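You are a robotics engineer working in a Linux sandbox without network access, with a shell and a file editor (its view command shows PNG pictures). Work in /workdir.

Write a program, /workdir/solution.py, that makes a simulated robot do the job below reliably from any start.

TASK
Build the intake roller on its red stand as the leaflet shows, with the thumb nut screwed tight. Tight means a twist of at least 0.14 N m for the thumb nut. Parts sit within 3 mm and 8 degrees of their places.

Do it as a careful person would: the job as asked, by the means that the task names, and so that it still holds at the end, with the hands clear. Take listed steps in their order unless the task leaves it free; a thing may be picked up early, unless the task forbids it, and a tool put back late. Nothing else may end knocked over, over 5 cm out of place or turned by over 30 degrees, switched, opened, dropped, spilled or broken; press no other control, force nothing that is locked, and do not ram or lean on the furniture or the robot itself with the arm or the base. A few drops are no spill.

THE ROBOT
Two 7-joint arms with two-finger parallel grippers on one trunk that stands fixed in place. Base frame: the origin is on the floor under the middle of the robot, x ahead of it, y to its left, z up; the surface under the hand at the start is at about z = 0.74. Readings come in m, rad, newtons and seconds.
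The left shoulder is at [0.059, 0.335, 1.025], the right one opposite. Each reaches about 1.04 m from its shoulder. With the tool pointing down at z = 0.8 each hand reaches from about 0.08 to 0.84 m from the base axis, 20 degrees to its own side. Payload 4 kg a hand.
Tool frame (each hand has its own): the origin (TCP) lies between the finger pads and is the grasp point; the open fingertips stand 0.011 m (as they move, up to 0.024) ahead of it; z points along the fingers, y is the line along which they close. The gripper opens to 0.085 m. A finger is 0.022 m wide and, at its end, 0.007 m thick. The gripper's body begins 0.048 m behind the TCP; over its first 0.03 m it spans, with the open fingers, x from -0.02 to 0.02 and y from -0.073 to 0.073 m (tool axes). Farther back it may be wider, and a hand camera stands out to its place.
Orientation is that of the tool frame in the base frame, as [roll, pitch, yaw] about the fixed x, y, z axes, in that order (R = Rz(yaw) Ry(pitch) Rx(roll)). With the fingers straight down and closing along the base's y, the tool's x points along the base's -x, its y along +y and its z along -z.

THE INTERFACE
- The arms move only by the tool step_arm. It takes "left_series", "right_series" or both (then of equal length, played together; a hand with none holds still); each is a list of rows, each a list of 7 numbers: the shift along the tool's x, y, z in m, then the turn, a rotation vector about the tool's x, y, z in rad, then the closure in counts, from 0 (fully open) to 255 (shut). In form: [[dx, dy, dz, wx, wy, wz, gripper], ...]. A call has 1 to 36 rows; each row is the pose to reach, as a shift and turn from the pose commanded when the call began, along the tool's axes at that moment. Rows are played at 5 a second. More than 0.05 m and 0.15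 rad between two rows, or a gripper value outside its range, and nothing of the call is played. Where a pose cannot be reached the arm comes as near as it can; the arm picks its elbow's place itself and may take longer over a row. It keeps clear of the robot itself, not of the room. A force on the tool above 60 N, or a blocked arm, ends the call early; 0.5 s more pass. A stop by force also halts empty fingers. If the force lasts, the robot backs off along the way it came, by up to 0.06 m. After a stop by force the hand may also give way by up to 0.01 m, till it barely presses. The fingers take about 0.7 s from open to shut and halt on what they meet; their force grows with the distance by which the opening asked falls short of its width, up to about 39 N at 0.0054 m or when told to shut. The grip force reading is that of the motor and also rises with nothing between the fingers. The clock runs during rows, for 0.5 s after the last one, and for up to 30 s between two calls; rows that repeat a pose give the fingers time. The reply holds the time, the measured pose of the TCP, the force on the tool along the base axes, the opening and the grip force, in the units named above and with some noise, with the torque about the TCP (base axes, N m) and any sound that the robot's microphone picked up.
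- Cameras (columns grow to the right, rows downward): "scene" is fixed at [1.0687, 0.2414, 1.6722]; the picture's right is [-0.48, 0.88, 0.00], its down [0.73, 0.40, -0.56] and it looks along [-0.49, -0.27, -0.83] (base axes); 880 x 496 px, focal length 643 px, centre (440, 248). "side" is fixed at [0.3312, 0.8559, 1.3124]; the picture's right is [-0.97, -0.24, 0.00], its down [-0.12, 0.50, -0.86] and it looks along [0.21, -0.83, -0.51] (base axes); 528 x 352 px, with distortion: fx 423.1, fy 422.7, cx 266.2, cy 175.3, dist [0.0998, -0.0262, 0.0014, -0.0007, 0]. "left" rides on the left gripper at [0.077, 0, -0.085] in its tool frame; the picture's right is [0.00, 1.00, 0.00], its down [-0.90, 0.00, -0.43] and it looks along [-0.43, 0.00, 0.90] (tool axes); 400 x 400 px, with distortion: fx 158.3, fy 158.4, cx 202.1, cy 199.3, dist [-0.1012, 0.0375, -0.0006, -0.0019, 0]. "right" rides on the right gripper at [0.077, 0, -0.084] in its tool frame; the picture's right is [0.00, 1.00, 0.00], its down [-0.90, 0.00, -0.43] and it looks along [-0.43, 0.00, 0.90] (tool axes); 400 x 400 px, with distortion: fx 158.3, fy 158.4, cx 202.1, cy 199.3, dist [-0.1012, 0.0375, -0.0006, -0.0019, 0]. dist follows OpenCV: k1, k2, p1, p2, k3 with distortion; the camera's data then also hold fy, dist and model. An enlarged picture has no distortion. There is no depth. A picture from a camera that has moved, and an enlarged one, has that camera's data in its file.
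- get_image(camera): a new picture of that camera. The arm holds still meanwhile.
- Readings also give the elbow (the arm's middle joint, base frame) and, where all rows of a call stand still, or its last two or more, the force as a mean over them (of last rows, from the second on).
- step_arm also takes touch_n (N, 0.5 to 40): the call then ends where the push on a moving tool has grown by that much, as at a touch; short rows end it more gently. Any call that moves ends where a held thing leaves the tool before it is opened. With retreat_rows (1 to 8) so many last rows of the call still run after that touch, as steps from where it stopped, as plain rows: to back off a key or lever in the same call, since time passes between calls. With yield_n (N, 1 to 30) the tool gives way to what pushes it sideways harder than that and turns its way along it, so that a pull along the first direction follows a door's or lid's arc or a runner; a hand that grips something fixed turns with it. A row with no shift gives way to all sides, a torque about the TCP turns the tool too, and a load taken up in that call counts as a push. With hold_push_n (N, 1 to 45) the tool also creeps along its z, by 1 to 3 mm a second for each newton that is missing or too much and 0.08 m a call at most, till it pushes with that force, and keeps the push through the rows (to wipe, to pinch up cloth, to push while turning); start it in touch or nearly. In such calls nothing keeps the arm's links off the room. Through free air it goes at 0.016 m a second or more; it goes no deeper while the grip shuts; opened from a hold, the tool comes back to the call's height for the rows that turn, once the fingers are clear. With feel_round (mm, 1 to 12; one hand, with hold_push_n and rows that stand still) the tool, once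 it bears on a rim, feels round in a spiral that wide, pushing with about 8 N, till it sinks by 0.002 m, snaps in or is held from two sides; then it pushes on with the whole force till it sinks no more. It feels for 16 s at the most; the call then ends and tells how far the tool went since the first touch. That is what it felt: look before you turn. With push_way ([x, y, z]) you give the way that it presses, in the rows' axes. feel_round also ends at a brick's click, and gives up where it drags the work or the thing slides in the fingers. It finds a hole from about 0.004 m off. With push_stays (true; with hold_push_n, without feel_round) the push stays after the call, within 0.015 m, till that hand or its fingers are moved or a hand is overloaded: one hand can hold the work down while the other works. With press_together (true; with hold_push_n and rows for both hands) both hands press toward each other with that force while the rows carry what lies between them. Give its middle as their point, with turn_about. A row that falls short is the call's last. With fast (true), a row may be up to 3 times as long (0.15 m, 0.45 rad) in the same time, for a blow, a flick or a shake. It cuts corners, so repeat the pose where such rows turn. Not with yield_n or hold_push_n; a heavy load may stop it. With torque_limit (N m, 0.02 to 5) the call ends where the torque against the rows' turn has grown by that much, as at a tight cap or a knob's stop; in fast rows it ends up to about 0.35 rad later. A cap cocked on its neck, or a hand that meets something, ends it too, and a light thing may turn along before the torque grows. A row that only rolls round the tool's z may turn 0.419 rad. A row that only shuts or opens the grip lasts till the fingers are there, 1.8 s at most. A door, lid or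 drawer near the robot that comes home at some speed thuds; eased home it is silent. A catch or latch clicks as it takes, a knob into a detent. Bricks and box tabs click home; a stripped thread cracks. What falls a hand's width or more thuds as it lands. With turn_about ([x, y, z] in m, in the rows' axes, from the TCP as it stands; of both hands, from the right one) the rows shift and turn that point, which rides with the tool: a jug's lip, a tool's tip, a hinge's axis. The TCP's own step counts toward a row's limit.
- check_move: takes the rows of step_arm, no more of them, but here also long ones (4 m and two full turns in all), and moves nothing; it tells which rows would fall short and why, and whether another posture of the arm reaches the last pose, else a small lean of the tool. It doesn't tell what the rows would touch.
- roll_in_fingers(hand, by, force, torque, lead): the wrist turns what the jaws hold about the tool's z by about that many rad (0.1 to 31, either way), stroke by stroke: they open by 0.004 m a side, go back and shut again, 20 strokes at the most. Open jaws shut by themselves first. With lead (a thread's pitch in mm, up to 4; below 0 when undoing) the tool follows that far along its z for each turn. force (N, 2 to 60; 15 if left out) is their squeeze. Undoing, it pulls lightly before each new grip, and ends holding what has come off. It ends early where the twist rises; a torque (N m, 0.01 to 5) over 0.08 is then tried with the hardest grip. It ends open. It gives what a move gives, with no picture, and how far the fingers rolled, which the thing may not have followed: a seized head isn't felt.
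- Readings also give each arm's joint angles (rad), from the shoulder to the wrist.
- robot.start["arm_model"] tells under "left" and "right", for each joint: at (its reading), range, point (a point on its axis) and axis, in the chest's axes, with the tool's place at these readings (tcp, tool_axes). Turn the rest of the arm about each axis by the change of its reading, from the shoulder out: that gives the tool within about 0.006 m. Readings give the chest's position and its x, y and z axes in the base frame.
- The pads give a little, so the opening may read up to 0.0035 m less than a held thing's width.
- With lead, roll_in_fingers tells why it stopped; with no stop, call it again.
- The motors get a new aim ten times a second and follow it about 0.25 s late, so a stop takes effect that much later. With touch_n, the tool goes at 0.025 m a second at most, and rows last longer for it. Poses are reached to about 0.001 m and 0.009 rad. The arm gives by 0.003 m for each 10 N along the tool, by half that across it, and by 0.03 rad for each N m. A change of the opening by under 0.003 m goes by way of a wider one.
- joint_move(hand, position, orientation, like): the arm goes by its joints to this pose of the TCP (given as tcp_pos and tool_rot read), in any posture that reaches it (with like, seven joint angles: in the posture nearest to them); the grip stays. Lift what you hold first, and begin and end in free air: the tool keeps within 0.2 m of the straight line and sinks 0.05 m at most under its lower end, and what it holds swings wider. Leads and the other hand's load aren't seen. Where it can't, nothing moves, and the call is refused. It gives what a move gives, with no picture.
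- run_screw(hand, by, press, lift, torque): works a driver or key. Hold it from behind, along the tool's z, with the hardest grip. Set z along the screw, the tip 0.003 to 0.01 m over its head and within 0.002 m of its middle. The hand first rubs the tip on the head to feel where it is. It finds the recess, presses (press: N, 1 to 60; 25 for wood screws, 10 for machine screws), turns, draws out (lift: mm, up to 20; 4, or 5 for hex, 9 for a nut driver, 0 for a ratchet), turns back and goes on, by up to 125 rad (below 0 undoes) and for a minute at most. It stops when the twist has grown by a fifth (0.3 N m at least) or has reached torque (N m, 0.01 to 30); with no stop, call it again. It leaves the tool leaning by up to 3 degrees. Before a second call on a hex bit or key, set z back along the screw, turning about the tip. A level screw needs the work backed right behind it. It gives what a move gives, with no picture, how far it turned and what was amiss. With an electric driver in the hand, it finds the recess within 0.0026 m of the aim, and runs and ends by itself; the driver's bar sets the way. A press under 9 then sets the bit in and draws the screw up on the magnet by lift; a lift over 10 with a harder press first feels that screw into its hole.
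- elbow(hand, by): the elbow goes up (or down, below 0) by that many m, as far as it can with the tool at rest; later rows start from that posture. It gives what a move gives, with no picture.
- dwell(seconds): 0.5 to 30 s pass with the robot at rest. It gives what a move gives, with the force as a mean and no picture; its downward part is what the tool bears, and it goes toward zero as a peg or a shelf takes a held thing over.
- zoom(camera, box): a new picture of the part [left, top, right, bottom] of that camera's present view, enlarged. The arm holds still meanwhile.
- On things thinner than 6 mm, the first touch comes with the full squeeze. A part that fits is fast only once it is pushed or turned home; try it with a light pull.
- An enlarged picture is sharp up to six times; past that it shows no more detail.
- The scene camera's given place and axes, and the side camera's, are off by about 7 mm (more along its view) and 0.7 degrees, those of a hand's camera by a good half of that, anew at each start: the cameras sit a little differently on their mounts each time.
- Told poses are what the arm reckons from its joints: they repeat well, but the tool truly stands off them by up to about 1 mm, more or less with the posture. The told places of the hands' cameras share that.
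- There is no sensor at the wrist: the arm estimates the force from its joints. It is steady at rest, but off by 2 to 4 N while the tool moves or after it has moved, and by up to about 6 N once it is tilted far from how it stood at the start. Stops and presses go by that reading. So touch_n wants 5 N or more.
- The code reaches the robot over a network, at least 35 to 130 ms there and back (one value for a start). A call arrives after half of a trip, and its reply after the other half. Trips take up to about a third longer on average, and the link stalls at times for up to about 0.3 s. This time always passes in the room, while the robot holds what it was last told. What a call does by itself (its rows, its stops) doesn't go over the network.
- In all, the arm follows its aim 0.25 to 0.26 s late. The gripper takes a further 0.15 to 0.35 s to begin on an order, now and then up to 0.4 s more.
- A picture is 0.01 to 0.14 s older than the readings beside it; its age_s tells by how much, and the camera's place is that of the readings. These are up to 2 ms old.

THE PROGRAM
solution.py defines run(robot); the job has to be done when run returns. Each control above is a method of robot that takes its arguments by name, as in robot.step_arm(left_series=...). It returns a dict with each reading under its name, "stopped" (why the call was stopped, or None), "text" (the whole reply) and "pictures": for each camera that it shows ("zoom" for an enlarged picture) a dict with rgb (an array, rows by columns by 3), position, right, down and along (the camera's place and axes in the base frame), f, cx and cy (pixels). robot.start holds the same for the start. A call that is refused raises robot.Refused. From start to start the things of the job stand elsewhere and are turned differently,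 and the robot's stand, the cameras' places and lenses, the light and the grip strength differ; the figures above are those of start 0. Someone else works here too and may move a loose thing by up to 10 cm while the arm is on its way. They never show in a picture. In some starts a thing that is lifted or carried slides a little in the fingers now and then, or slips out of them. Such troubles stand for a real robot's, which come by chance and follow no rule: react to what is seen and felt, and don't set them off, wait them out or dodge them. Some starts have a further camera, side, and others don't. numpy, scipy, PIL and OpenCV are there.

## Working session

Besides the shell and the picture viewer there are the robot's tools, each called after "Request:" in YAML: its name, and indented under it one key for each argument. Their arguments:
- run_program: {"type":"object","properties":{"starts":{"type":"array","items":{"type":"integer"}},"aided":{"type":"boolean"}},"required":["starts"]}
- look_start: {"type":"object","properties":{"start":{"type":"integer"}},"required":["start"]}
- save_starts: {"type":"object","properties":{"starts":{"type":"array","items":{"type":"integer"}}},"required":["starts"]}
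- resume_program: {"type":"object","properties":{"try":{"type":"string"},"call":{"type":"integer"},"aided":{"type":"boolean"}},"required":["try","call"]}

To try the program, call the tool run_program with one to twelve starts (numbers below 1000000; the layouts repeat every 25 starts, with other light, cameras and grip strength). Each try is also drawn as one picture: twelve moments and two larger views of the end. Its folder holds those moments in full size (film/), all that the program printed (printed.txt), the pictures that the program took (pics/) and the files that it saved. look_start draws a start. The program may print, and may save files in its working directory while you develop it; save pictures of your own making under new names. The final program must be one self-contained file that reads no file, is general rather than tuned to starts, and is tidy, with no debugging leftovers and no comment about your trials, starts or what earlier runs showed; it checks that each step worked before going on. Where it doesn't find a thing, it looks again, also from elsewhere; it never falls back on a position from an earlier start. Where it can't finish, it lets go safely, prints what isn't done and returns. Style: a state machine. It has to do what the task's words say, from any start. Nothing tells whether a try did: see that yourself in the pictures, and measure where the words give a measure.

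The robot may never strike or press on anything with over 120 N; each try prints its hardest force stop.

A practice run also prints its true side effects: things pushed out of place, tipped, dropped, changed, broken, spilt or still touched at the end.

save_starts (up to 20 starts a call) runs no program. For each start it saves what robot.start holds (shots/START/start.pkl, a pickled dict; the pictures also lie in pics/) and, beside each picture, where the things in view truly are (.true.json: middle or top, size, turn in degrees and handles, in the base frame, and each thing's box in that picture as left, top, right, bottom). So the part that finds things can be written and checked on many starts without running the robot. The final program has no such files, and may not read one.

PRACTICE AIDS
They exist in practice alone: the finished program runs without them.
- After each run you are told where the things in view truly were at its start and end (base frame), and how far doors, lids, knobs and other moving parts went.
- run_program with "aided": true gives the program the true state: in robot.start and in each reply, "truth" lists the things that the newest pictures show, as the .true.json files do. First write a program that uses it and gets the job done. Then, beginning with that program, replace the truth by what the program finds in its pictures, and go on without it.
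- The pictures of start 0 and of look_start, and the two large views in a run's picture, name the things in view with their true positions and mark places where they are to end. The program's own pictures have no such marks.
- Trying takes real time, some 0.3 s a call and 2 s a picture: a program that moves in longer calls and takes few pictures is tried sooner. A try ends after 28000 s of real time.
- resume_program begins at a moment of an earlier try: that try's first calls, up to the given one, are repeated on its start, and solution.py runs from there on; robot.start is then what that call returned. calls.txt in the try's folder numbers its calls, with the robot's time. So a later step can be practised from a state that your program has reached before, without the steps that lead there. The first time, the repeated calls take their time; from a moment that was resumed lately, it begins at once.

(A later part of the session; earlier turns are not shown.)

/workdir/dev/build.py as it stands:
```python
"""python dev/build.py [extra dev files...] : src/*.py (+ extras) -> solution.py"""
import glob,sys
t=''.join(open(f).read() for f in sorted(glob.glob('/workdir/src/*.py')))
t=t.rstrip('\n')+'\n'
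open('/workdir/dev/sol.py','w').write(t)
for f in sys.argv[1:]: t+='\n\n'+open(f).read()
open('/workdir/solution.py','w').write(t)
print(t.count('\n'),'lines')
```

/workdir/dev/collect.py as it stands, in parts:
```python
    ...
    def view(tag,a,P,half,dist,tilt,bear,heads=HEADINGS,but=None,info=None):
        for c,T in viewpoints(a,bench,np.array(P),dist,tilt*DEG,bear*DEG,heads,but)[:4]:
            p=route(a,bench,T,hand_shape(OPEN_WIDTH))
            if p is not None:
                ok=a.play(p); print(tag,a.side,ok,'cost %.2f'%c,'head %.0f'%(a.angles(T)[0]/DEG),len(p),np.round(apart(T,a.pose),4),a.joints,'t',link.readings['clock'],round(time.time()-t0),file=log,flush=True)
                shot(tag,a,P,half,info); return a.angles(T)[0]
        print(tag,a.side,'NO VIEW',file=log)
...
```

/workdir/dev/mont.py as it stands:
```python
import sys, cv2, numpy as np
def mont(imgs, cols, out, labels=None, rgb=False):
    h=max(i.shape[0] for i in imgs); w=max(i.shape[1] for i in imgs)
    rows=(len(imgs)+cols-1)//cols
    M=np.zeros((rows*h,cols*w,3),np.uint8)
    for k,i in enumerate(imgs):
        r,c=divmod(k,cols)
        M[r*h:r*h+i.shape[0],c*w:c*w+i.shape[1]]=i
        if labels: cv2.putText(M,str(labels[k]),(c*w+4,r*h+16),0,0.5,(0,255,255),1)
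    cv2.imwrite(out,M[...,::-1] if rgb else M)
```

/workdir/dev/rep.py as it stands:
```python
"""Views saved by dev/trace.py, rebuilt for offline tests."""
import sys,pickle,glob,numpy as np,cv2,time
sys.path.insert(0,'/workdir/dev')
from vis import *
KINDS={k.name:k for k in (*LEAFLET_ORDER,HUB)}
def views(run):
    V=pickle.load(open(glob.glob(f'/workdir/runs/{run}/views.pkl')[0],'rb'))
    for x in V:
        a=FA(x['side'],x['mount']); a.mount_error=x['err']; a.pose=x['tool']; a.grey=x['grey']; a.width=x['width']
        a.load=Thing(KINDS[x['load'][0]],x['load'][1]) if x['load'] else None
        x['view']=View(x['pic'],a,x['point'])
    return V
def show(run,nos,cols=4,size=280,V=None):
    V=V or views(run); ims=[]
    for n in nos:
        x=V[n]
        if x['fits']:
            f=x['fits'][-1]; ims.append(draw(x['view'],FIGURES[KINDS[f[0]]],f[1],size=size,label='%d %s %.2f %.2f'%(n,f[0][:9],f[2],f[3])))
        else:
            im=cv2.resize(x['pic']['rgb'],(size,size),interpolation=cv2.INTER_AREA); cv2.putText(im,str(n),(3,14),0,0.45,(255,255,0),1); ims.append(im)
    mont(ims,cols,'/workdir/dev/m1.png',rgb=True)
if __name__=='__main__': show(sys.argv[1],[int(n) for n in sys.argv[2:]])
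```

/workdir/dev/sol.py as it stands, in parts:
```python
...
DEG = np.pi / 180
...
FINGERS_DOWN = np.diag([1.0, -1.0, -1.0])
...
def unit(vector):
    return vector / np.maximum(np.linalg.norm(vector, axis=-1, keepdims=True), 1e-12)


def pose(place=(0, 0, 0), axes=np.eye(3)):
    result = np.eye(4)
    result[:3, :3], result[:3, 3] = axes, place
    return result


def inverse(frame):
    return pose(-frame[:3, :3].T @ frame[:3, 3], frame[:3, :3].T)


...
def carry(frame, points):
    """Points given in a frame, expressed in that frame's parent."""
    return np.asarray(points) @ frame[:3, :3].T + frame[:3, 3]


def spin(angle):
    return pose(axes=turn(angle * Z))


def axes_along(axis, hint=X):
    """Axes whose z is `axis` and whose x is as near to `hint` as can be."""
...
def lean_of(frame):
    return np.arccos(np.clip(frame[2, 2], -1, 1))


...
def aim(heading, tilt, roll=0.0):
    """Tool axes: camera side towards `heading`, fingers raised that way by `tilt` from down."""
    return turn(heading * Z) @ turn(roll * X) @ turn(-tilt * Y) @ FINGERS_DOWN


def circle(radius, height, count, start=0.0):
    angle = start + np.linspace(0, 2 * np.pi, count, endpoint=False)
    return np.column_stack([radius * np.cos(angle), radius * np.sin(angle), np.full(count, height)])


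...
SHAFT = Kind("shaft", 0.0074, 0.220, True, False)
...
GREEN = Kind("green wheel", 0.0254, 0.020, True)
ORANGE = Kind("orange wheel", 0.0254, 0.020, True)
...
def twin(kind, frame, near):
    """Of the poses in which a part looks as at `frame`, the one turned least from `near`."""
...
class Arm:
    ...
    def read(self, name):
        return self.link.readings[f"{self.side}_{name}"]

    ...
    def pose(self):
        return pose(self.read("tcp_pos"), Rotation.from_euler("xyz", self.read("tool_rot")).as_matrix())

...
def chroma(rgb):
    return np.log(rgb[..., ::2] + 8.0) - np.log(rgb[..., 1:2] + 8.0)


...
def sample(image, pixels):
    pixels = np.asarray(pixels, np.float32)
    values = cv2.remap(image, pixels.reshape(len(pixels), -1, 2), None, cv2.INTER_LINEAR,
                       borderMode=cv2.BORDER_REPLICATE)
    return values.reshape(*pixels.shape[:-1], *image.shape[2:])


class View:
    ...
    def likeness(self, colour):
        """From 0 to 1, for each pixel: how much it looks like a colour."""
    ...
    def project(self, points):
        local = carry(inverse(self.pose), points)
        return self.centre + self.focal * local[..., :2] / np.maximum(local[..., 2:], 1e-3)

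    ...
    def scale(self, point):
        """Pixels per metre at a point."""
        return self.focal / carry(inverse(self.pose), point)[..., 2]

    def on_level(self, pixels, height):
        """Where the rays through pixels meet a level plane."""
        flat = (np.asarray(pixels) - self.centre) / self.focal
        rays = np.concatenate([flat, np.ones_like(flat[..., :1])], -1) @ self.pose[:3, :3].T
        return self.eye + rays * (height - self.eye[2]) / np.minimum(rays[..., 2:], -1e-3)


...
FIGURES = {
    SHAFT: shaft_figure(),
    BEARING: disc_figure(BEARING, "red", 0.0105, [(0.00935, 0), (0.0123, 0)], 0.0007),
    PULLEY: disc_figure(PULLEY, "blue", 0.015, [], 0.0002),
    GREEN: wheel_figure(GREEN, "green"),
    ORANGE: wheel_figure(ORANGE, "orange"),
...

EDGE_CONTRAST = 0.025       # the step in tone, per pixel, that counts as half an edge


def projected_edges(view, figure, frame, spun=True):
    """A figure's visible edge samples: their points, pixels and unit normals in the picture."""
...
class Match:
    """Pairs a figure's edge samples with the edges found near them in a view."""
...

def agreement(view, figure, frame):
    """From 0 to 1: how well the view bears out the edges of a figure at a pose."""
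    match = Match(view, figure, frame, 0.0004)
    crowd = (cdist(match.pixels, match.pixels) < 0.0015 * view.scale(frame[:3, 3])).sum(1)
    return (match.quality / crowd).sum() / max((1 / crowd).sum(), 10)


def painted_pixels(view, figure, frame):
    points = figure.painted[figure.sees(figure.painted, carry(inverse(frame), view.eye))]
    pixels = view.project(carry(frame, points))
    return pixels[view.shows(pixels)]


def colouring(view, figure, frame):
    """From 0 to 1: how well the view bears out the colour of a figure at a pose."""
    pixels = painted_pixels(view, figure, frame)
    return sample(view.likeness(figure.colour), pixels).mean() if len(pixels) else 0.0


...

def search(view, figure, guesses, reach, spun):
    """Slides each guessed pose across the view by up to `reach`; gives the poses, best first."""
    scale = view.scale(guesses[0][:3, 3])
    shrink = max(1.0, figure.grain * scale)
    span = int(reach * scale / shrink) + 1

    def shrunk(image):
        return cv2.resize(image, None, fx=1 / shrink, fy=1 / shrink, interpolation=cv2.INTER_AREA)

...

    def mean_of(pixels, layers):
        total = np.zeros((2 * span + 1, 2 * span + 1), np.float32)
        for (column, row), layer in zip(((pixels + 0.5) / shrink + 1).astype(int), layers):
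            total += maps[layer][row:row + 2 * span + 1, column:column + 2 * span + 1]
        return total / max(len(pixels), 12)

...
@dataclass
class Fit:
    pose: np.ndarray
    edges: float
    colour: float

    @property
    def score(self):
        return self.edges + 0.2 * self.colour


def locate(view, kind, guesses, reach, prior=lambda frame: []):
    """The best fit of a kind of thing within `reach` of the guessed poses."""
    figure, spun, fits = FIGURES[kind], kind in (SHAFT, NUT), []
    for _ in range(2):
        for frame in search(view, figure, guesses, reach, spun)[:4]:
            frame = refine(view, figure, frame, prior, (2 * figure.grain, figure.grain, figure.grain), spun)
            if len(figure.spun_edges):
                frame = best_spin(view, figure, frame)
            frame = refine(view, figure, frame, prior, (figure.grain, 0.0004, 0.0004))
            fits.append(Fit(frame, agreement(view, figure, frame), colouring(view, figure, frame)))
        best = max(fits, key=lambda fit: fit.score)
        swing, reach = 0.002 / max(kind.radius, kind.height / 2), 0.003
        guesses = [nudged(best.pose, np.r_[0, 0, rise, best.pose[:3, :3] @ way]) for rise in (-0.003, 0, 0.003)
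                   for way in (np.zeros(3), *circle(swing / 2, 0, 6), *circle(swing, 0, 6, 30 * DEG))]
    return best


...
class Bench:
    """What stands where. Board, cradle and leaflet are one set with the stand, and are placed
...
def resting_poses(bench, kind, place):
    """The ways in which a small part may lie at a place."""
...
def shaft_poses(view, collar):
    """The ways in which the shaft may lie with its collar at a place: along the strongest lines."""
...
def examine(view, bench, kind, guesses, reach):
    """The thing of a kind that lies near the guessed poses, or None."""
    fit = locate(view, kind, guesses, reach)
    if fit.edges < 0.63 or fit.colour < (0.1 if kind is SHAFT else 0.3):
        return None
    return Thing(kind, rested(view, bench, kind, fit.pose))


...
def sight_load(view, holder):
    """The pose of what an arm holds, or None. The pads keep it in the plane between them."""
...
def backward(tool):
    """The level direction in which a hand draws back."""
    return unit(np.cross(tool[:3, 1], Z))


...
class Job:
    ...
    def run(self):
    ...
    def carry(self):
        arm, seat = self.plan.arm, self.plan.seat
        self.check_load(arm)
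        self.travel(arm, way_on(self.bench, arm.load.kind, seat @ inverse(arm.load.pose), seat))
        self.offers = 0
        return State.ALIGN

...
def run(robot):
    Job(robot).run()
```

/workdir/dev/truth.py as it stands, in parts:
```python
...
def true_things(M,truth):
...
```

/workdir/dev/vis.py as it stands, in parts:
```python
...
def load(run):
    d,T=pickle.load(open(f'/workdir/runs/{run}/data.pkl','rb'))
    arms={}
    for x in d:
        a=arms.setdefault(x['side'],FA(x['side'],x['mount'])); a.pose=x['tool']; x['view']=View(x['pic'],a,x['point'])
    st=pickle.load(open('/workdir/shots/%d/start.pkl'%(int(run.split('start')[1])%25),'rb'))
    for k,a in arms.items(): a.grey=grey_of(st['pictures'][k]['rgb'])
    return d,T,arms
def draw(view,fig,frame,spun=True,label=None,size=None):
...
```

View /workdir/dev/m1.png

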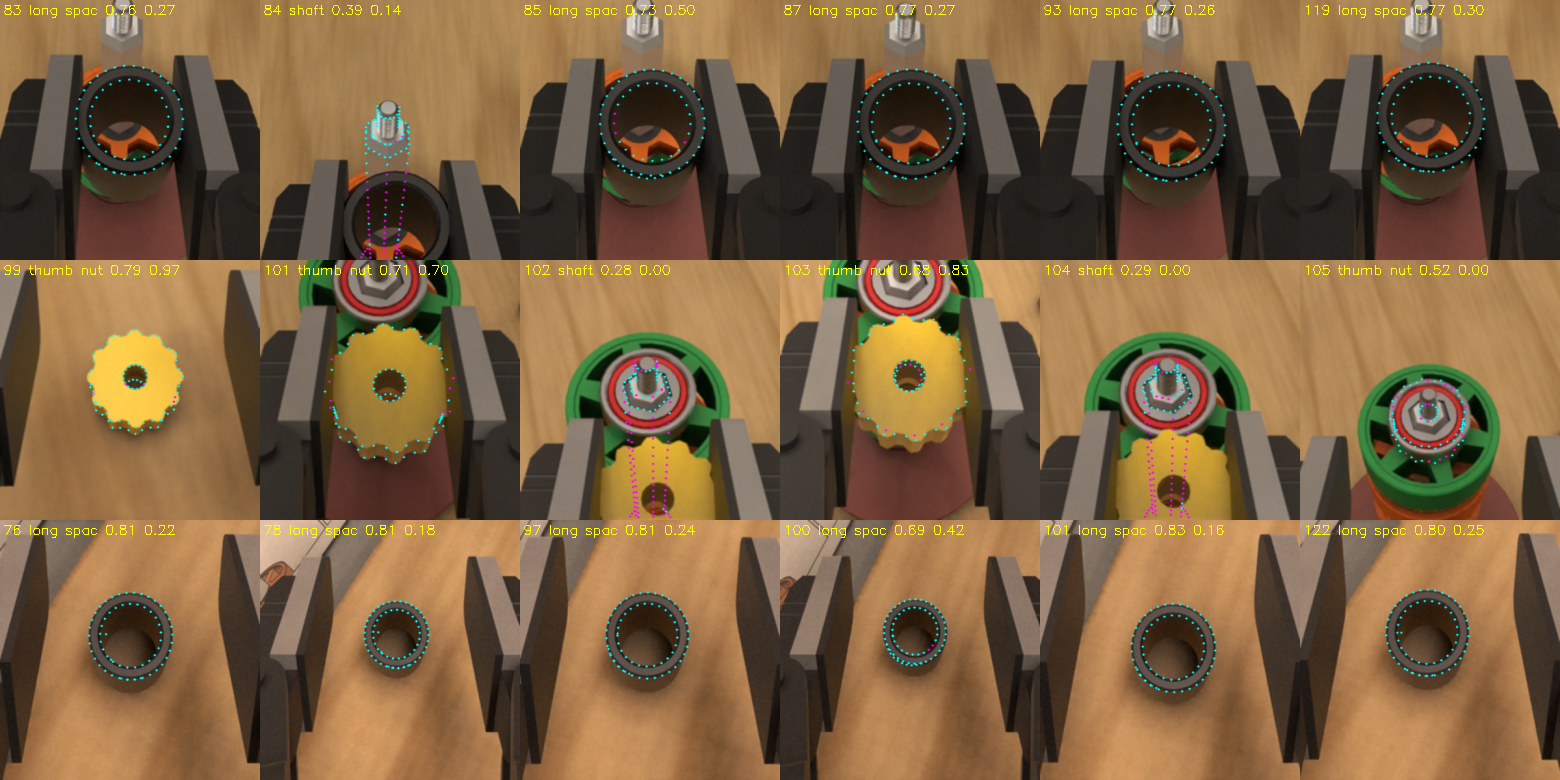

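```bash
cd /workdir && cat dev/truth.py dev/vis.py; cat /tmp/w/t12.py; ls /tmp/w; ls runs; python - <<'E'
import pickle
V=pickle.load(open('runs/017_start9/views.pkl','rb')); print(len(V), V[50].keys(), V[50]['pic']['rgb'].shape)
E
du -sh runs; df -h /workdir | tail -1; free -g | head -2
```

```text
"""True parts as Things, for offline tests."""
import numpy as np
def true_things(M,truth):
    st=[t for t in truth if t['name']=='roller stand'][0]['centre']
    hub=M.pose((st[0],st[1],0.779)); out=[]
    K={'ball bearing':M.BEARING,'toothed pulley':M.PULLEY,'roller wheel':M.GREEN,'short spacer':M.SHORT,'long spacer':M.LONG,'thumb nut':M.NUT,'roller shaft':M.SHAFT}
    for t in truth:
        k=K.get(t['name'])
        if not k: continue
        c=np.array(t['centre'],float); yaw=np.radians(t['yaw']); tilt=np.radians(t['tilt'])
        if k is M.SHAFT: R=M.axes_along(-M.Y,M.X); c[2]=0.7675
        elif t["tilt"]>80: R=M.turn((yaw-np.pi/2)*M.Z)@M.turn(np.pi/2*M.Y); c[2]=(0.749 if c[2]-k.radius>0.745 else 0.74)+k.radius
        elif t['tilt']>3:
            l=c-hub[:3,3]; d=[abs(l[0]+0.115),abs(l[0]-0.175),abs(l[1]+0.35),abs(l[1]-0.35)]
            out_=[-M.X,M.X,-M.Y,M.Y][int(np.argmin(d))]
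            R=M.turn(tilt*np.cross(M.Z,out_))@M.turn(yaw*M.Z)
        else: R=M.turn(yaw*M.Z); c[2]=(0.749 if c[2]-k.height/2>0.745 else 0.74)+k.height/2
        out.append(M.Thing(k,M.pose(c,R)))
    return hub,out
import sys,pickle,glob,numpy as np,cv2,time
sys.path.insert(0,'/workdir/dev')
import sol as M
from sol import *
from mont import mont
np.set_printoptions(precision=4,suppress=True,linewidth=200)
KIND={'ball bearing':BEARING,'toothed pulley':PULLEY,'roller wheel':GREEN,'short spacer':SHORT,'long spacer':LONG,'thumb nut':NUT,'roller shaft':SHAFT}
class FA:
    def __init__(s,side,mount): s.side=side; s.mount=mount; s.mount_error=np.eye(4)
    @property
    def camera(s): return s.mount@s.mount_error
def load(run):
    d,T=pickle.load(open(f'/workdir/runs/{run}/data.pkl','rb'))
    arms={}
    for x in d:
        a=arms.setdefault(x['side'],FA(x['side'],x['mount'])); a.pose=x['tool']; x['view']=View(x['pic'],a,x['point'])
    st=pickle.load(open('/workdir/shots/%d/start.pkl'%(int(run.split('start')[1])%25),'rb'))
    for k,a in arms.items(): a.grey=grey_of(st['pictures'][k]['rgb'])
    return d,T,arms
def draw(view,fig,frame,spun=True,label=None,size=None):
    im=np.clip(view.rgb,0,255).astype(np.uint8).copy()
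    m=Match(view,fig,frame,0.0004,spun)
    px=view.project(carry(frame,m.points))
    for p,q in zip(px,m.quality):
        cv2.circle(im,tuple(np.round(p*16).astype(int)),20,(0,255,255) if q>0.3 else (255,0,255),-1,cv2.LINE_AA,4)
    if size: im=cv2.resize(im,(size,size),interpolation=cv2.INTER_AREA)
    if label: cv2.putText(im,label,(3,14),0,0.45,(255,255,0),1)
    return im
def rectify(view,frame,z,half,n=400):
    g=(np.arange(n)+0.5-n/2)/n*2*half
    P=np.stack([*np.meshgrid(g,-g),np.full((n,n),z)],-1)
    return cv2.remap(view.rgb,view.project(carry(frame,P)).astype(np.float32),None,cv2.INTER_LINEAR)
RUNS=sorted(r.split('/')[-1] for r in glob.glob('/workdir/runs/013_*'))
def loadcal(run,verbose=False):
    d,T,arms=load(run)
    st=[t for t in T if t['name']=='roller stand'][0]['centre']
    H=pose((st[0],st[1],0.779))
    S=[(x['view'],sight_hub(x['view'],H)) for x in d if x['tag']=='hub']
    n=len(S); S=[s for s in S if s[1] is not None]
    hub=calibrate(S,H)
    if verbose: print(run,len(S),n,(hub-H)[:3,3]*1000,np.degrees(hub[1,0]).round(2),[(np.r_[a.mount_error[:3,3],turn_of(a.mount_error[:3,:3])]*1000).round(1) for a in arms.values()])
    for x in d:
        if x['tag']=='part':
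            k=KIND[x['info']['name']]
            if k is GREEN:
                c=x['view'].rgb[100:300,100:300].reshape(-1,3); 
                k=GREEN if (c[:,1]>1.3*c[:,0]).mean()>0.1 else ORANGE
            x['kind']=k
    return d,T,arms,hub
import sys; sys.path.insert(0,'/workdir/dev')
from rep import *
import json,re
def truth(run):
    s=int(run.split('start')[1])%25; T={}
    for f in glob.glob(f'/workdir/shots/{s}/pics/*.true.json'):
        for t in json.load(open(f))['things']: T[(t['name'],tuple(t['centre']))]=t
    return list(T.values())
res={}
for r in sys.argv[1:]:
    V=views(r); T=truth(r)
    for i,x in enumerate(V):
        for f in x['fits']:
            if x['state'] not in('survey','approach') or f[0] in('stand',): continue
            k=KINDS[f[0]]; e=agreement(x['view'],FIGURES[k],f[1]); c=f[3]
            true=any(KIND.get(t['name']) is (GREEN if k is ORANGE else k) and np.linalg.norm(f[1][:3,3]-t['centre'])<(0.008 if k is SHAFT else 0.02) for t in T)
            res.setdefault((f[0],true),[]).append((round(float(e),2),round(float(c),2)))
for k in sorted(res):
    l=sorted(res[k]); print(k,len(l),' '.join('%.2f/%.2f'%v for v in (l[:6] if k[1] else [v for v in l[::-1] if v[1]>0.15][:6])))
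data.pkl
log.txt
ns.py
ns2.py
o1.txt
o2.txt
p1.py
stop.py
t1.py
t10.py
t11.py
t12.py
t2.py
t3.py
t4.py
t5.py
t6.py
t7.py
t8.py
t9.py
tc.py
003_start2
004_start2
005_start1
006_start1
007_start1
008_start1
009_start1
010_start1
011_start1
012_start1
013_start12
013_start14
013_start15
013_start16
013_start2
013_start8
014_start2
015_start1
015_start15
015_start16
015_start8
016_start1
016_start15
016_start8
017_start1
017_start15
017_start3
017_start4
017_start8
017_start9
107 dict_keys(['state', 'side', 'pic', 'tool', 'point', 'half', 'mount', 'err', 'grey', 'width', 'fits', 'call', 'load', 'built', 'hub', 'truth']) (400, 400, 3)
1.5G	runs
/dev/vda        252G  3.0G   79G   4% /
               total        used        free      shared  buff/cache   available
Mem:               3           0           3           0           0           3
```

```bash
cd /workdir && python - <<'E'
p='src/45_fit.py'; t=open(p).read()
old=t[t.index('def agreement('):t.index('def painted_pixels')]
new='''def votes(view, frame, pixels):
    """The weight of each edge sample: those that crowd together share one vote."""
    return 1 / (cdist(pixels, pixels) < 0.0015 * view.scale(frame[:3, 3])).sum(1)


'''
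t=t.replace(old,new)
old=t[t.index('def colouring('):t.index('def search(')]
new='''class Fit:
    """How well a view bears out a figure at a pose: its edges and its colour from 0 to 1, and
    a score that also grows with the length of edge that the pose explains."""

    def __init__(self, view, figure, frame):
        match, painted = Match(view, figure, frame, 0.0004), painted_pixels(view, figure, frame)
        weights = votes(view, frame, match.pixels)
        self.pose = frame
        self.edges = weights @ match.quality / max(weights.sum(), 10)
        self.colour = sample(view.likeness(figure.colour), painted).mean() if len(painted) else 0.0
        self.score = weights @ (match.quality - CHANCE) * (1 + 0.3 * self.colour)


def best_spin(view, figure, frame):
    spins = [frame @ spin(angle) for angle in np.arange(-0.5, 0.5, 1 / 15) * figure.period]
    return max(spins, key=lambda turned: Fit(view, figure, turned).edges)


'''
t=t.replace(old,new)
t=t.replace("""EDGE_CONTRAST = 0.025       # the step in tone, per pixel, that counts as half an edge
""","""EDGE_CONTRAST = 0.025       # the step in tone, per pixel, that counts as half an edge
CHANCE = 0.3                # the quality of edge that a sample finds in the wrong place
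""")
old=t[t.index('    def mean_of(pixels, layers):'):t.index('def locate(')]
new='''    def total_of(pixels, layers, weights):
        total = np.zeros((2 * span + 1, 2 * span + 1), np.float32)
        for (column, row), layer, weight in zip(((pixels + 0.5) / shrink + 1).astype(int), layers, weights):
            total += weight * maps[layer][row:row + 2 * span + 1, column:column + 2 * span + 1]
        return total

    results = []
    for guess in guesses:
        _, pixels, normals = projected_edges(view, figure, guess, spun)
        ways = np.round(np.arctan2(normals[:, 1], normals[:, 0]) * 8 / np.pi).astype(int) % 8
        weights, painted = votes(view, guess, pixels), painted_pixels(view, figure, guess)
        colour = total_of(painted, itertools.repeat(8), itertools.repeat(1 / max(len(painted), 12)))
        total = (total_of(pixels, ways, weights) - CHANCE / 2 * weights.sum()) * (1 + colour)
        row, column = np.unravel_index(total.argmax(), total.shape)
        middle = view.project(guess[:3, 3]) + shrink * (np.array([column, row]) - span)
        results.append((total.max(), pose(view.on_level(middle, guess[2, 3]), guess[:3, :3])))
    return [frame for _, frame in sorted(results, key=lambda result: -result[0])]


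'''
t=t.replace(old,new)
t=t.replace("fits.append(Fit(frame, agreement(view, figure, frame), colouring(view, figure, frame)))","fits.append(Fit(view, figure, frame))")
open(p,'w').write(t)
E
python dev/build.py; cat > /tmp/w/h1.py <<'E'
# in-hand fits against the expected pose
import sys; sys.path.insert(0,'/workdir/dev')
from rep import *
import sol
want=sys.argv[1].split(',')
_l=sol.locate; last=[]
def L(*a): f=_l(*a); last.append(f); return f
sol.locate=L
ims=[]
for r in sys.argv[2:]:
    V=views(r); prev=None
    for i,x in enumerate(V):
        if x['state']=='align' and x['fits'] and x['load'] and x['fits'][0][0]==x['load'][0] and any(w in x['load'][0] for w in want):
            a=x['view'].arm; first=prev!=x['built']; prev=x['built']
            if first: load=a.load.pose
            a.load.pose=load
            exp=a.pose@a.load.pose; seen=sol.sight_load(x['view'],a); f=last[-1]
            tw=twin(a.load.kind,f.pose,exp); d=inverse(pose(exp[:3,3],aim(0,0)@FINGERS_DOWN@axes_along(Z,-backward(a.pose))))
            rel=lambda p:'%s tilt %s'%(np.round((d@p)[:3,3]*1000,1),np.round((d@p)[:2,2]/DEG,1))
            print(r[4:],i,'' if first else 'again',x['load'][0][:6],'e %.2f c %.2f'%(f.edges,f.colour),rel(tw),'|',seen is not None and rel(seen))
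            ims.append(draw(x['view'],FIGURES[a.load.kind],f.pose,size=220,label='%s %d'%(r[9:],i)))
mont(ims[:28],7,'/workdir/dev/m1.png',rgb=True)
E
python /tmp/w/h1.py spacer 017_start{1,3,4,8,9,15}
```

```text
1543 lines
start1 67  short  e 0.76 c 0.63 [-1.1 -0.6 -1.3] tilt [ 3.8 -0.1] | [-1.4 -0.6  0. ] tilt [-0.1 -0.1]
start1 69 again short  e 0.73 c 1.00 [ 0.1 -0.5 -0.8] tilt [-16.5  -0.2] | [-0.1 -0.6  0. ] tilt [ 0.2 -0.2]
start1 71 again short  e 0.73 c 0.76 [-1.2 -0.5  2. ] tilt [-1.2 -0. ] | [-0.7 -0.5  0. ] tilt [ 0.2 -0. ]
start1 271  long s e 0.70 c 0.20 [-1.8 -0.6 -2.6] tilt [ 1.4 -0.2] | [-2.5 -0.7  0. ] tilt [-0.  -0.1]
start1 282  short  e 0.74 c 0.66 [ 0.5 -0.7 -0.9] tilt [ 3.5 -0.2] | [ 0.2 -0.7  0. ] tilt [-0.2 -0.2]
start3 71  short  e 0.77 c 0.65 [-1.7  0.1 -1.5] tilt [3.2 0.1] | [-2.   0.1  0. ] tilt [-0.2  0.1]
start3 86  long s e 0.70 c 0.20 [-1.4  0.  -2.7] tilt [1.5 0.2] | [-2.1  0.1  0. ] tilt [0.1 0.1]
start3 100  short  e 0.77 c 0.60 [-0.   0.1 -0.6] tilt [3.6 0. ] | [-0.2  0.1  0. ] tilt [0.1 0. ]
start4 68  short  e 0.78 c 0.80 [-0.7 -0.1 -1.4] tilt [3.7 0.2] | [-1.  -0.1  0. ] tilt [0.1 0.2]
start8 70  short  e 0.74 c 0.66 [-0.3  0.  -1.7] tilt [ 3.9 -0.2] | [-0.7 -0.   0. ] tilt [-0.2 -0.2]
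start8 83  long s e 0.73 c 0.24 [-2.4 -0.1  0.7] tilt [-0.1 -0.2] | [-2.3 -0.1  0. ] tilt [-0.1 -0.2]
start8 93  short  e 0.79 c 0.63 [-1.9  0.1  1.3] tilt [ 0.7 -0. ] | [-1.5  0.1  0. ] tilt [-0.2  0. ]
start8 95 again short  e 0.76 c 0.66 [-3.4  0.1 -0.4] tilt [1.4 0.1] | [-3.5  0.1  0. ] tilt [0.2 0.1]
start8 97 again short  e 0.75 c 0.67 [-3.2  0.1 -0.3] tilt [-1.4  0.1] | [-3.3  0.1  0. ] tilt [0.  0.1]
start9 63  short  e 0.78 c 0.63 [-0.1 -0.1 -2.5] tilt [3.9 0. ] | [-0.8 -0.3  0. ] tilt [0.2 0.1]
start9 74  long s e 0.75 c 0.21 [-0.5 -0.1 -0. ] tilt [-0.4 -0.3] | [-0.5 -0.1  0. ] tilt [-0.  -0.3]
start9 84  short  e 0.68 c 0.92 [ 0.  -0.2 -6.6] tilt [-1.4  0.1] | [ 0.  -0.2 -6.6] tilt [-0.   0.1]
start15 71  short  e 0.76 c 0.84 [-1.   0.4  1.1] tilt [-1.4 -0. ] | [-0.7  0.3  0. ] tilt [-0.1 -0.1]
start15 83  long s e 0.75 c 0.25 [-2.2  0.4  0.6] tilt [-0.2  0. ] | [-2.1  0.4  0. ] tilt [ 0.1 -0.1]
start15 85 again long s e 0.76 c 0.26 [-2.1  0.4  0.3] tilt [-0.2  0.2] | [-2.   0.4  0. ] tilt [0.  0.2]
start15 87 again long s e 0.75 c 0.26 [-2.2  0.5  0.5] tilt [-0.1  0.2] | [-2.1  0.4  0. ] tilt [0.  0.2]
start15 89 again long s e 0.72 c 0.24 [-2.4  0.4  1.3] tilt [-0.5  0.2] | [-2.1  0.4  0. ] tilt [-0.2  0.2]
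start15 91 again long s e 0.72 c 0.29 [-2.5  0.6  1.1] tilt [ 0.4 -0.1] | [-2.2  0.6  0. ] tilt [ 0.1 -0.1]
start15 93 again long s e 0.71 c 0.27 [-1.5  0.4 -2.5] tilt [2.2 0.3] | [-2.2  0.5  0. ] tilt [-0.1  0.3]
start15 119 again long s e 0.73 c 0.28 [-0.8  0.3 -2.3] tilt [ 1.4 -0.2] | [-1.4  0.4  0. ] tilt [ 0.1 -0.2]
start15 130  short  e 0.82 c 0.45 [ 1.1  0.4 -0.9] tilt [-1.6  0. ] | [0.1 0.4 0. ] tilt [-0.  0.]
```

View /workdir/dev/m1.png

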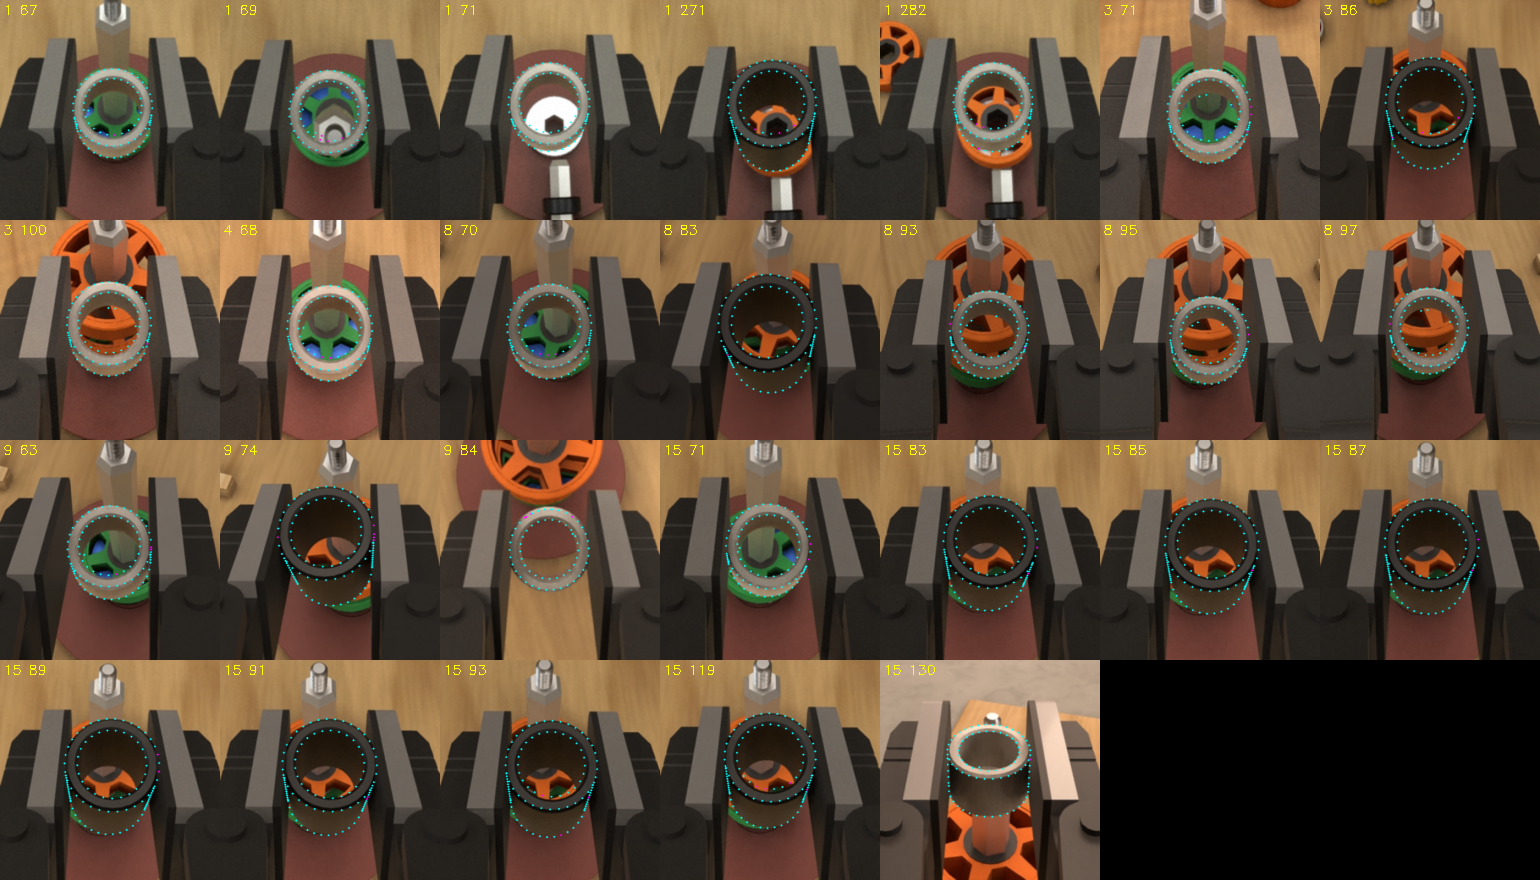

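```bash
cd /workdir && cat > /tmp/w/h2.py <<'E'
# bench fits against the truth
import sys; sys.path.insert(0,'/workdir/dev')
from rep import *
import sol,json
from truth import true_things
from multiprocessing import Pool
def truth(run):
    s=int(run.split('start')[1])%25; T={}
    for f in glob.glob(f'/workdir/shots/{s}/pics/*.true.json'):
        for t in json.load(open(f))['things']: T[(t['name'],tuple(t['centre']))]=t
    return true_things(sol,list(T.values()))[1]
want=sys.argv[1].split(',')
_l=sol.locate; last=[]
def L(*a): f=_l(*a); last.append(f); return f
sol.locate=L
def one(r):
    V=views(r); T=truth(r); out=[]; n=0
    for i,x in enumerate(V):
        if x['state'] not in('survey','approach') or not x['fits'] or x['fits'][0][0]=='stand': continue
        if r=='017_start1' and i>75 or r=='017_start4' and i>125: break
        k=KINDS[x['fits'][0][0]]
        if not any(w in k.name for w in want): continue
        b=Bench(x['hub'],[]); del last[:]
        g=resting_poses(b,k,x['point']) if k is not SHAFT else (shaft_poses(x['view'],x['point']) if x['half']==0.2 else [x['fits'][0][4]])
        th=sol.examine(x['view'],b,k,g,0.014); f=last[0]
        p=th.pose if th else f.pose
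        c=[t for t in T if t.kind is (GREEN if k is ORANGE else k)]; t=min(c,key=lambda t:np.linalg.norm(t.place-p[:3,3]))
        d=(p[:3,3]-t.place)*1000; ang=np.degrees(np.arccos(min(1,abs(p[:3,2]@t.pose[:3,2]))))
        out.append((k.name,np.linalg.norm(d)<25,r[4:],i,x['state'][0],bool(th),f.edges,f.colour,f.score,d,ang,lean_of(t.pose)/DEG,min(lean_of(f.pose)/DEG,180-lean_of(f.pose)/DEG),[round(q.score/f.score,2) for q in last[1:]]))
    return out
R=sum(Pool(2).map(one,sys.argv[2:],1),[])
pickle.dump(R,open('/tmp/w/h2.pkl','wb'))
for k in sorted({r[0] for r in R}):
    tr=[r for r in R if r[0]==k and r[1]]; fa=[r for r in R if r[0]==k and not r[1]]
    print('==',k,len(tr),'min e %.2f c %.2f s %.1f'%tuple(min(r[j] for r in tr) for j in(6,7,8)),'err approach',np.round(np.percentile([np.linalg.norm(r[9]) for r in tr if r[4]=='a'] or [0],[50,100]),1),'false',len(fa),' '.join('%s%.2f/%.2f/%.1f'%('*'*r[5],*r[6:9]) for r in sorted(fa,key=lambda r:-r[8])[:5]))
    for r in tr:
        if not r[5] or np.linalg.norm(r[9])>(1.6 if r[4]=='a' else 3) or r[10]>5: print('  ',*r[2:6],'e %.2f c %.2f s %.1f'%r[6:9],r[9].round(1),'ang %.0f true %.0f free %.0f'%r[10:13],r[13])
E
time python /tmp/w/h2.py spacer,bear,nut,pull,wheel,shaft 017_start{1,3,4,8,9,15}
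```

```text
== ball bearing 25 min e 0.74 c 1.00 s 87.0 err approach [0.5 1.8] false 81 0.38/0.00/9.4 0.38/0.41/6.0 0.38/0.81/5.7 0.40/0.35/5.5 0.35/0.62/4.7
   start1 47 a True e 0.77 c 1.00 s 89.5 [ 0.9 -1.5  0.2] ang 0 true 0 free 2 []
== green wheel 25 min e 0.23 c 0.22 s -3.8 err approach [ 1.1 24. ] false 2 *0.77/0.96/106.0 *0.74/0.61/97.8
   start8 60 a False e 0.23 c 0.22 s -3.8 [-10.7   9.8  19.1] ang 87 true 0 free 87 []
== long spacer 20 min e 0.72 c 0.07 s 31.1 err approach [1.4 2.3] false 18 0.80/0.23/38.5 0.79/0.00/36.9 0.79/0.05/36.0 0.75/0.04/35.5 0.73/0.00/34.7
   start3 82 a False e 0.76 c 0.26 s 35.5 [ 0.2  0.  -0. ] ang 0 true 0 free 0 []
   start4 76 a False e 0.80 c 0.13 s 36.9 [ 0.1 -0.3  1.7] ang 0 true 0 free 0 []
   start4 78 a False e 0.80 c 0.10 s 36.9 [ 0.  -0.3  1.7] ang 0 true 0 free 0 []
   start4 97 a False e 0.80 c 0.13 s 36.7 [-0.1 -0.3  1.9] ang 0 true 0 free 0 []
   start4 100 a False e 0.72 c 0.13 s 31.1 [ 0.3 -0.9 -1.8] ang 1 true 0 free 1 []
   start4 101 a False e 0.80 c 0.07 s 35.2 [-0.1 -0.3  1.2] ang 0 true 0 free 0 []
   start4 122 a False e 0.79 c 0.14 s 35.8 [ 0.1 -0.2  1.4] ang 0 true 0 free 0 []
   start15 114 a False e 0.76 c 0.30 s 36.2 [-0.8  1.1  1.9] ang 0 true 0 free 0 []
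== orange wheel 25 min e 0.81 c 0.95 s 115.4 err approach [1.  1.6] false 0 
   start1 74 a True e 0.81 c 1.00 s 117.4 [ 0.4 -1.6  0.2] ang 0 true 0 free 1 []
   start3 89 a True e 0.84 c 1.00 s 121.5 [ 0.6  1.4 -0.5] ang 0 true 11 free 11 []
== shaft 12 min e 0.71 c 0.19 s 63.0 err approach [4.6 6. ] false 14 0.63/0.00/37.8 0.52/0.00/31.7 0.45/0.08/25.6 0.43/0.17/20.2 0.41/0.23/16.3
   start1 22 s True e 0.78 c 0.49 s 65.5 [ 2.  -0.9 -6.9] ang 0 true 90 free 90 []
   start1 41 a True e 0.74 c 0.21 s 66.1 [-0.3 -0.5 -4.7] ang 1 true 90 free 89 []
   start3 45 a True e 0.71 c 0.24 s 63.3 [ 0.1  4.9 -3.5] ang 2 true 90 free 88 []
   start4 27 s True e 0.81 c 0.43 s 67.1 [ 1.9 -0.9 -5.2] ang 1 true 90 free 89 []
   start4 44 a True e 0.72 c 0.27 s 63.9 [-0.2  3.9 -1.3] ang 3 true 90 free 87 []
   start8 24 s True e 0.81 c 0.40 s 74.9 [-5.5  0.1  7.8] ang 3 true 90 free 88 []
   start8 45 a True e 0.71 c 0.31 s 65.0 [ 0.9  4.  -3.6] ang 1 true 90 free 89 []
   start9 21 s True e 0.80 c 0.40 s 74.9 [-4.6 -0.3  4.7] ang 3 true 90 free 88 []
   start15 30 s True e 0.81 c 0.43 s 68.2 [ 1.3 -0.1 -5.5] ang 1 true 90 free 89 []
   start15 49 a True e 0.72 c 0.29 s 66.0 [ 0.3  4.2 -1.4] ang 2 true 90 free 88 []
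== short spacer 26 min e 0.39 c 0.48 s 3.0 err approach [ 1.  24.4] false 9 0.41/0.00/7.9 0.44/0.47/4.7 0.34/0.00/1.2 0.33/0.15/1.1 0.34/0.10/1.1
   start1 63 a True e 0.86 c 0.63 s 43.6 [ 0.1 -2.   0.2] ang 0 true 0 free 0 []
   start15 70 a False e 0.39 c 0.48 s 3.0 [ 7.9 18.3 14. ] ang 88 true 0 free 88 []
== thumb nut 13 min e 0.64 c 0.82 s 24.7 err approach [1.2 1.4] false 0 
== toothed pulley 12 min e 0.81 c 1.00 s 58.8 err approach [0.8 1.9] false 0 
   start8 55 a True e 0.85 c 1.00 s 73.2 [-1.   1.7 -0.1] ang 0 true 0 free 0 []
real	2m2.497s
user	3m33.188s
sys	0m2.946s
```

```bash
cd /workdir && python - <<'E'
import pickle,sys
sys.path.insert(0,'dev')
R=pickle.load(open('/tmp/w/h2.pkl','rb'))
L=[r for r in R if r[0]=='long spacer' and not r[1]]
for r in L: print(r[2:5],'%.2f %.2f %.1f'%r[6:9],r[9].round(0),round(r[12]))
import rep,cv2,numpy as np
from mont import mont
ims=[];V={}
for r in L:
    if r[2] not in V: V={r[2]:pickle.load(open('runs/017_%s/views.pkl'%r[2],'rb'))}
    im=cv2.resize(V[r[2]][r[3]]['pic']['rgb'],(200,200),interpolation=cv2.INTER_AREA); cv2.putText(im,'%s %d %.2f'%(r[2][5:],r[3],r[6]),(3,14),0,0.45,(255,255,0),1); ims.append(im)
mont(ims,6,'dev/m1.png',rgb=True)
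E
```

```text
('start1', 35, 's') 0.79 0.00 36.9 [-147. -317.  -15.] 5
('start3', 19, 's') 0.75 0.04 35.5 [-136. -153.  -13.] 1
('start3', 33, 's') 0.68 0.00 30.9 [  28. -491.   -4.] 1
('start3', 34, 's') 0.47 0.20 14.2 [  25. -564.    8.] 6
('start3', 57, 'a') 0.43 0.20 10.3 [  -6. -564.    4.] 29
('start4', 15, 's') 0.80 0.23 38.5 [-104.  252.  -14.] 3
('start4', 83, 's') 0.72 0.00 33.5 [-236.  -65.   -3.] 2
('start4', 107, 's') 0.71 0.00 32.2 [-238.  -67.   -5.] 1
('start8', 17, 's') 0.63 0.18 27.7 [-155.  -87.   -2.] 14
('start8', 27, 's') 0.73 0.00 33.5 [  9. 169.  -4.] 2
('start8', 43, 's') 0.73 0.00 34.7 [ 132. -363.  -13.] 1
('start9', 25, 's') 0.68 0.00 30.6 [111. -28.  -5.] 2
('start9', 38, 's') 0.68 0.00 29.9 [  51. -405.   -3.] 2
('start15', 16, 's') 0.79 0.05 36.0 [134. 298. -14.] 5
('start15', 35, 's') 0.39 0.12 7.6 [ 241. -475.   -2.] 36
('start15', 42, 's') 0.50 0.25 16.5 [ -41. -132.    3.] 13
('start15', 101, 's') 0.49 0.02 17.7 [ -45. -107.    4.] 5
('start15', 111, 's') 0.53 0.19 17.7 [ -44. -132.   -7.] 39
```

View /workdir/dev/m1.png

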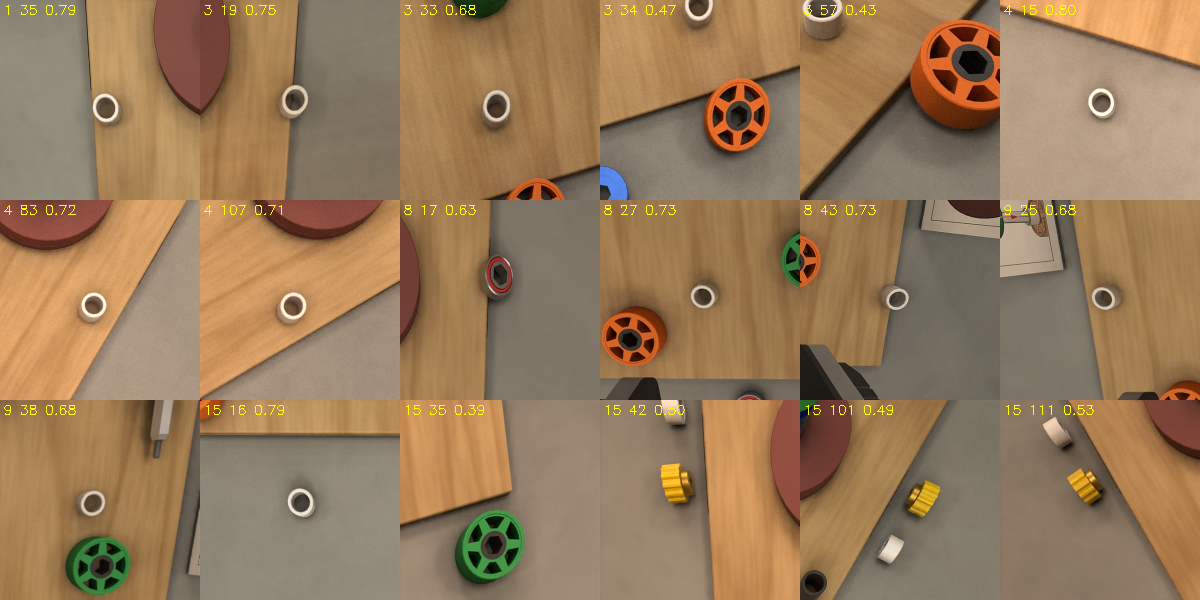

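```bash
cd /workdir && cat > /tmp/w/h3.py <<'E'
import sys; sys.path.insert(0,'/workdir/dev')
from rep import *
import sol,json
from truth import true_things
def truth(run):
    s=int(run.split('start')[1])%25; T={}
    for f in glob.glob(f'/workdir/shots/{s}/pics/*.true.json'):
        for t in json.load(open(f))['things']: T[(t['name'],tuple(t['centre']))]=t
    return true_things(sol,list(T.values()))[1]
for r in sys.argv[1:]:
    V=views(r); T=truth(r); out={'short':[],'long ':[]}
    for i,x in enumerate(V):
        if not x['fits'] or 'spacer' not in x['fits'][0][0] or x['fits'][0][2]<0.65: continue
        if r=='017_start1' and i>75 or r=='017_start4' and i>125: break
        k=KINDS[x['fits'][0][0]]; p=x['fits'][0][1]; v=x['view']
        if x['state'] in('survey','approach'):
            c=[t for t in T if t.kind is k]
            if min(np.linalg.norm(t.place-p[:3,3]) for t in c)>0.02: continue
        e=carry(inverse(p),v.eye); end=np.sign(e[2])*k.height/2
        pts=circle(0.009,end,24) if abs(unit(e)[2])>0.6 else circle(k.radius,0,48)[circle(1,0,48)@unit(e)>0.6]
        px=v.project(carry(p,pts))
        small = cv2.resize(v.rgb.mean(-1), None, fx=0.25, fy=0.25, interpolation=cv2.INTER_AREA)
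        window = int(np.clip(0.009 * v.scale(v.subject), 2, 49)) * 2 + 1
        around = cv2.resize(cv2.medianBlur(small.astype(np.uint8), window), tuple(v.size))
        lighter = np.log(v.rgb.mean(-1) + 8) - np.log(around + 8.0)
        depth=np.linalg.norm(chroma(v.rgb)-v.arm.grey,axis=-1)
        out[k.name[:5]].append('%s%s%.2f/%.2f'%(x['state'][:2],'' if abs(unit(e)[2])>0.6 else '_',np.median(sample(lighter.astype(np.float32),px)),np.median(sample(depth.astype(np.float32),px))))
    for k in out: print(r[4:],k,' '.join(out[k]))
E
python /tmp/w/h3.py 017_start{1,3,4,8,9,15}
```

```text
start1 short su0.49/0.03 su0.52/0.02 ap0.66/0.03 al0.52/0.03 al0.44/0.03 al0.48/0.03
start1 long  su-0.79/0.06
start3 short su0.54/0.01 su0.52/0.03 ap0.62/0.04 al0.56/0.03 re0.60/0.03 ap0.62/0.04 al0.53/0.03
start3 long  su-0.61/0.04 ap-0.40/0.04 al-0.13/0.05
start4 short su0.45/0.13 su0.44/0.12 ap0.57/0.13 al0.52/0.04 re0.57/0.03 su0.45/0.13 su0.48/0.05
start4 long  su-0.61/0.04 ap-0.33/0.05 ap-0.33/0.04 su-0.66/0.04 ap-0.32/0.05 ap-0.32/0.04 ap-0.32/0.04 su-0.58/0.05 ap-0.34/0.05
start8 short su0.52/0.02 su0.59/0.02 ap0.62/0.01 al0.32/0.02 ap0.62/0.02 al0.48/0.02 al0.49/0.02 al0.46/0.02
start8 long  su-0.64/0.04 ap-0.44/0.04 al-0.08/0.04
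start9 short su0.50/0.02 su0.51/0.02 ap0.62/0.02 al0.40/0.02 ap0.66/0.01 al0.39/0.02
start9 long  su-0.71/0.04 ap-0.40/0.03 al-0.11/0.03
start15 short su0.52/0.05 su_0.56/0.02 ap0.62/0.02 al0.39/0.02 re0.44/0.02 su_0.59/0.02 ap_0.63/0.03 al0.34/0.02 re_-0.30/0.22
start15 long  su-0.62/0.04 ap-0.43/0.04 al-0.18/0.04 al-0.18/0.03 al-0.19/0.03 al-0.16/0.03 al-0.21/0.04 al-0.20/0.04 su-0.65/0.04 ap-0.41/0.04 al-0.16/0.04
```

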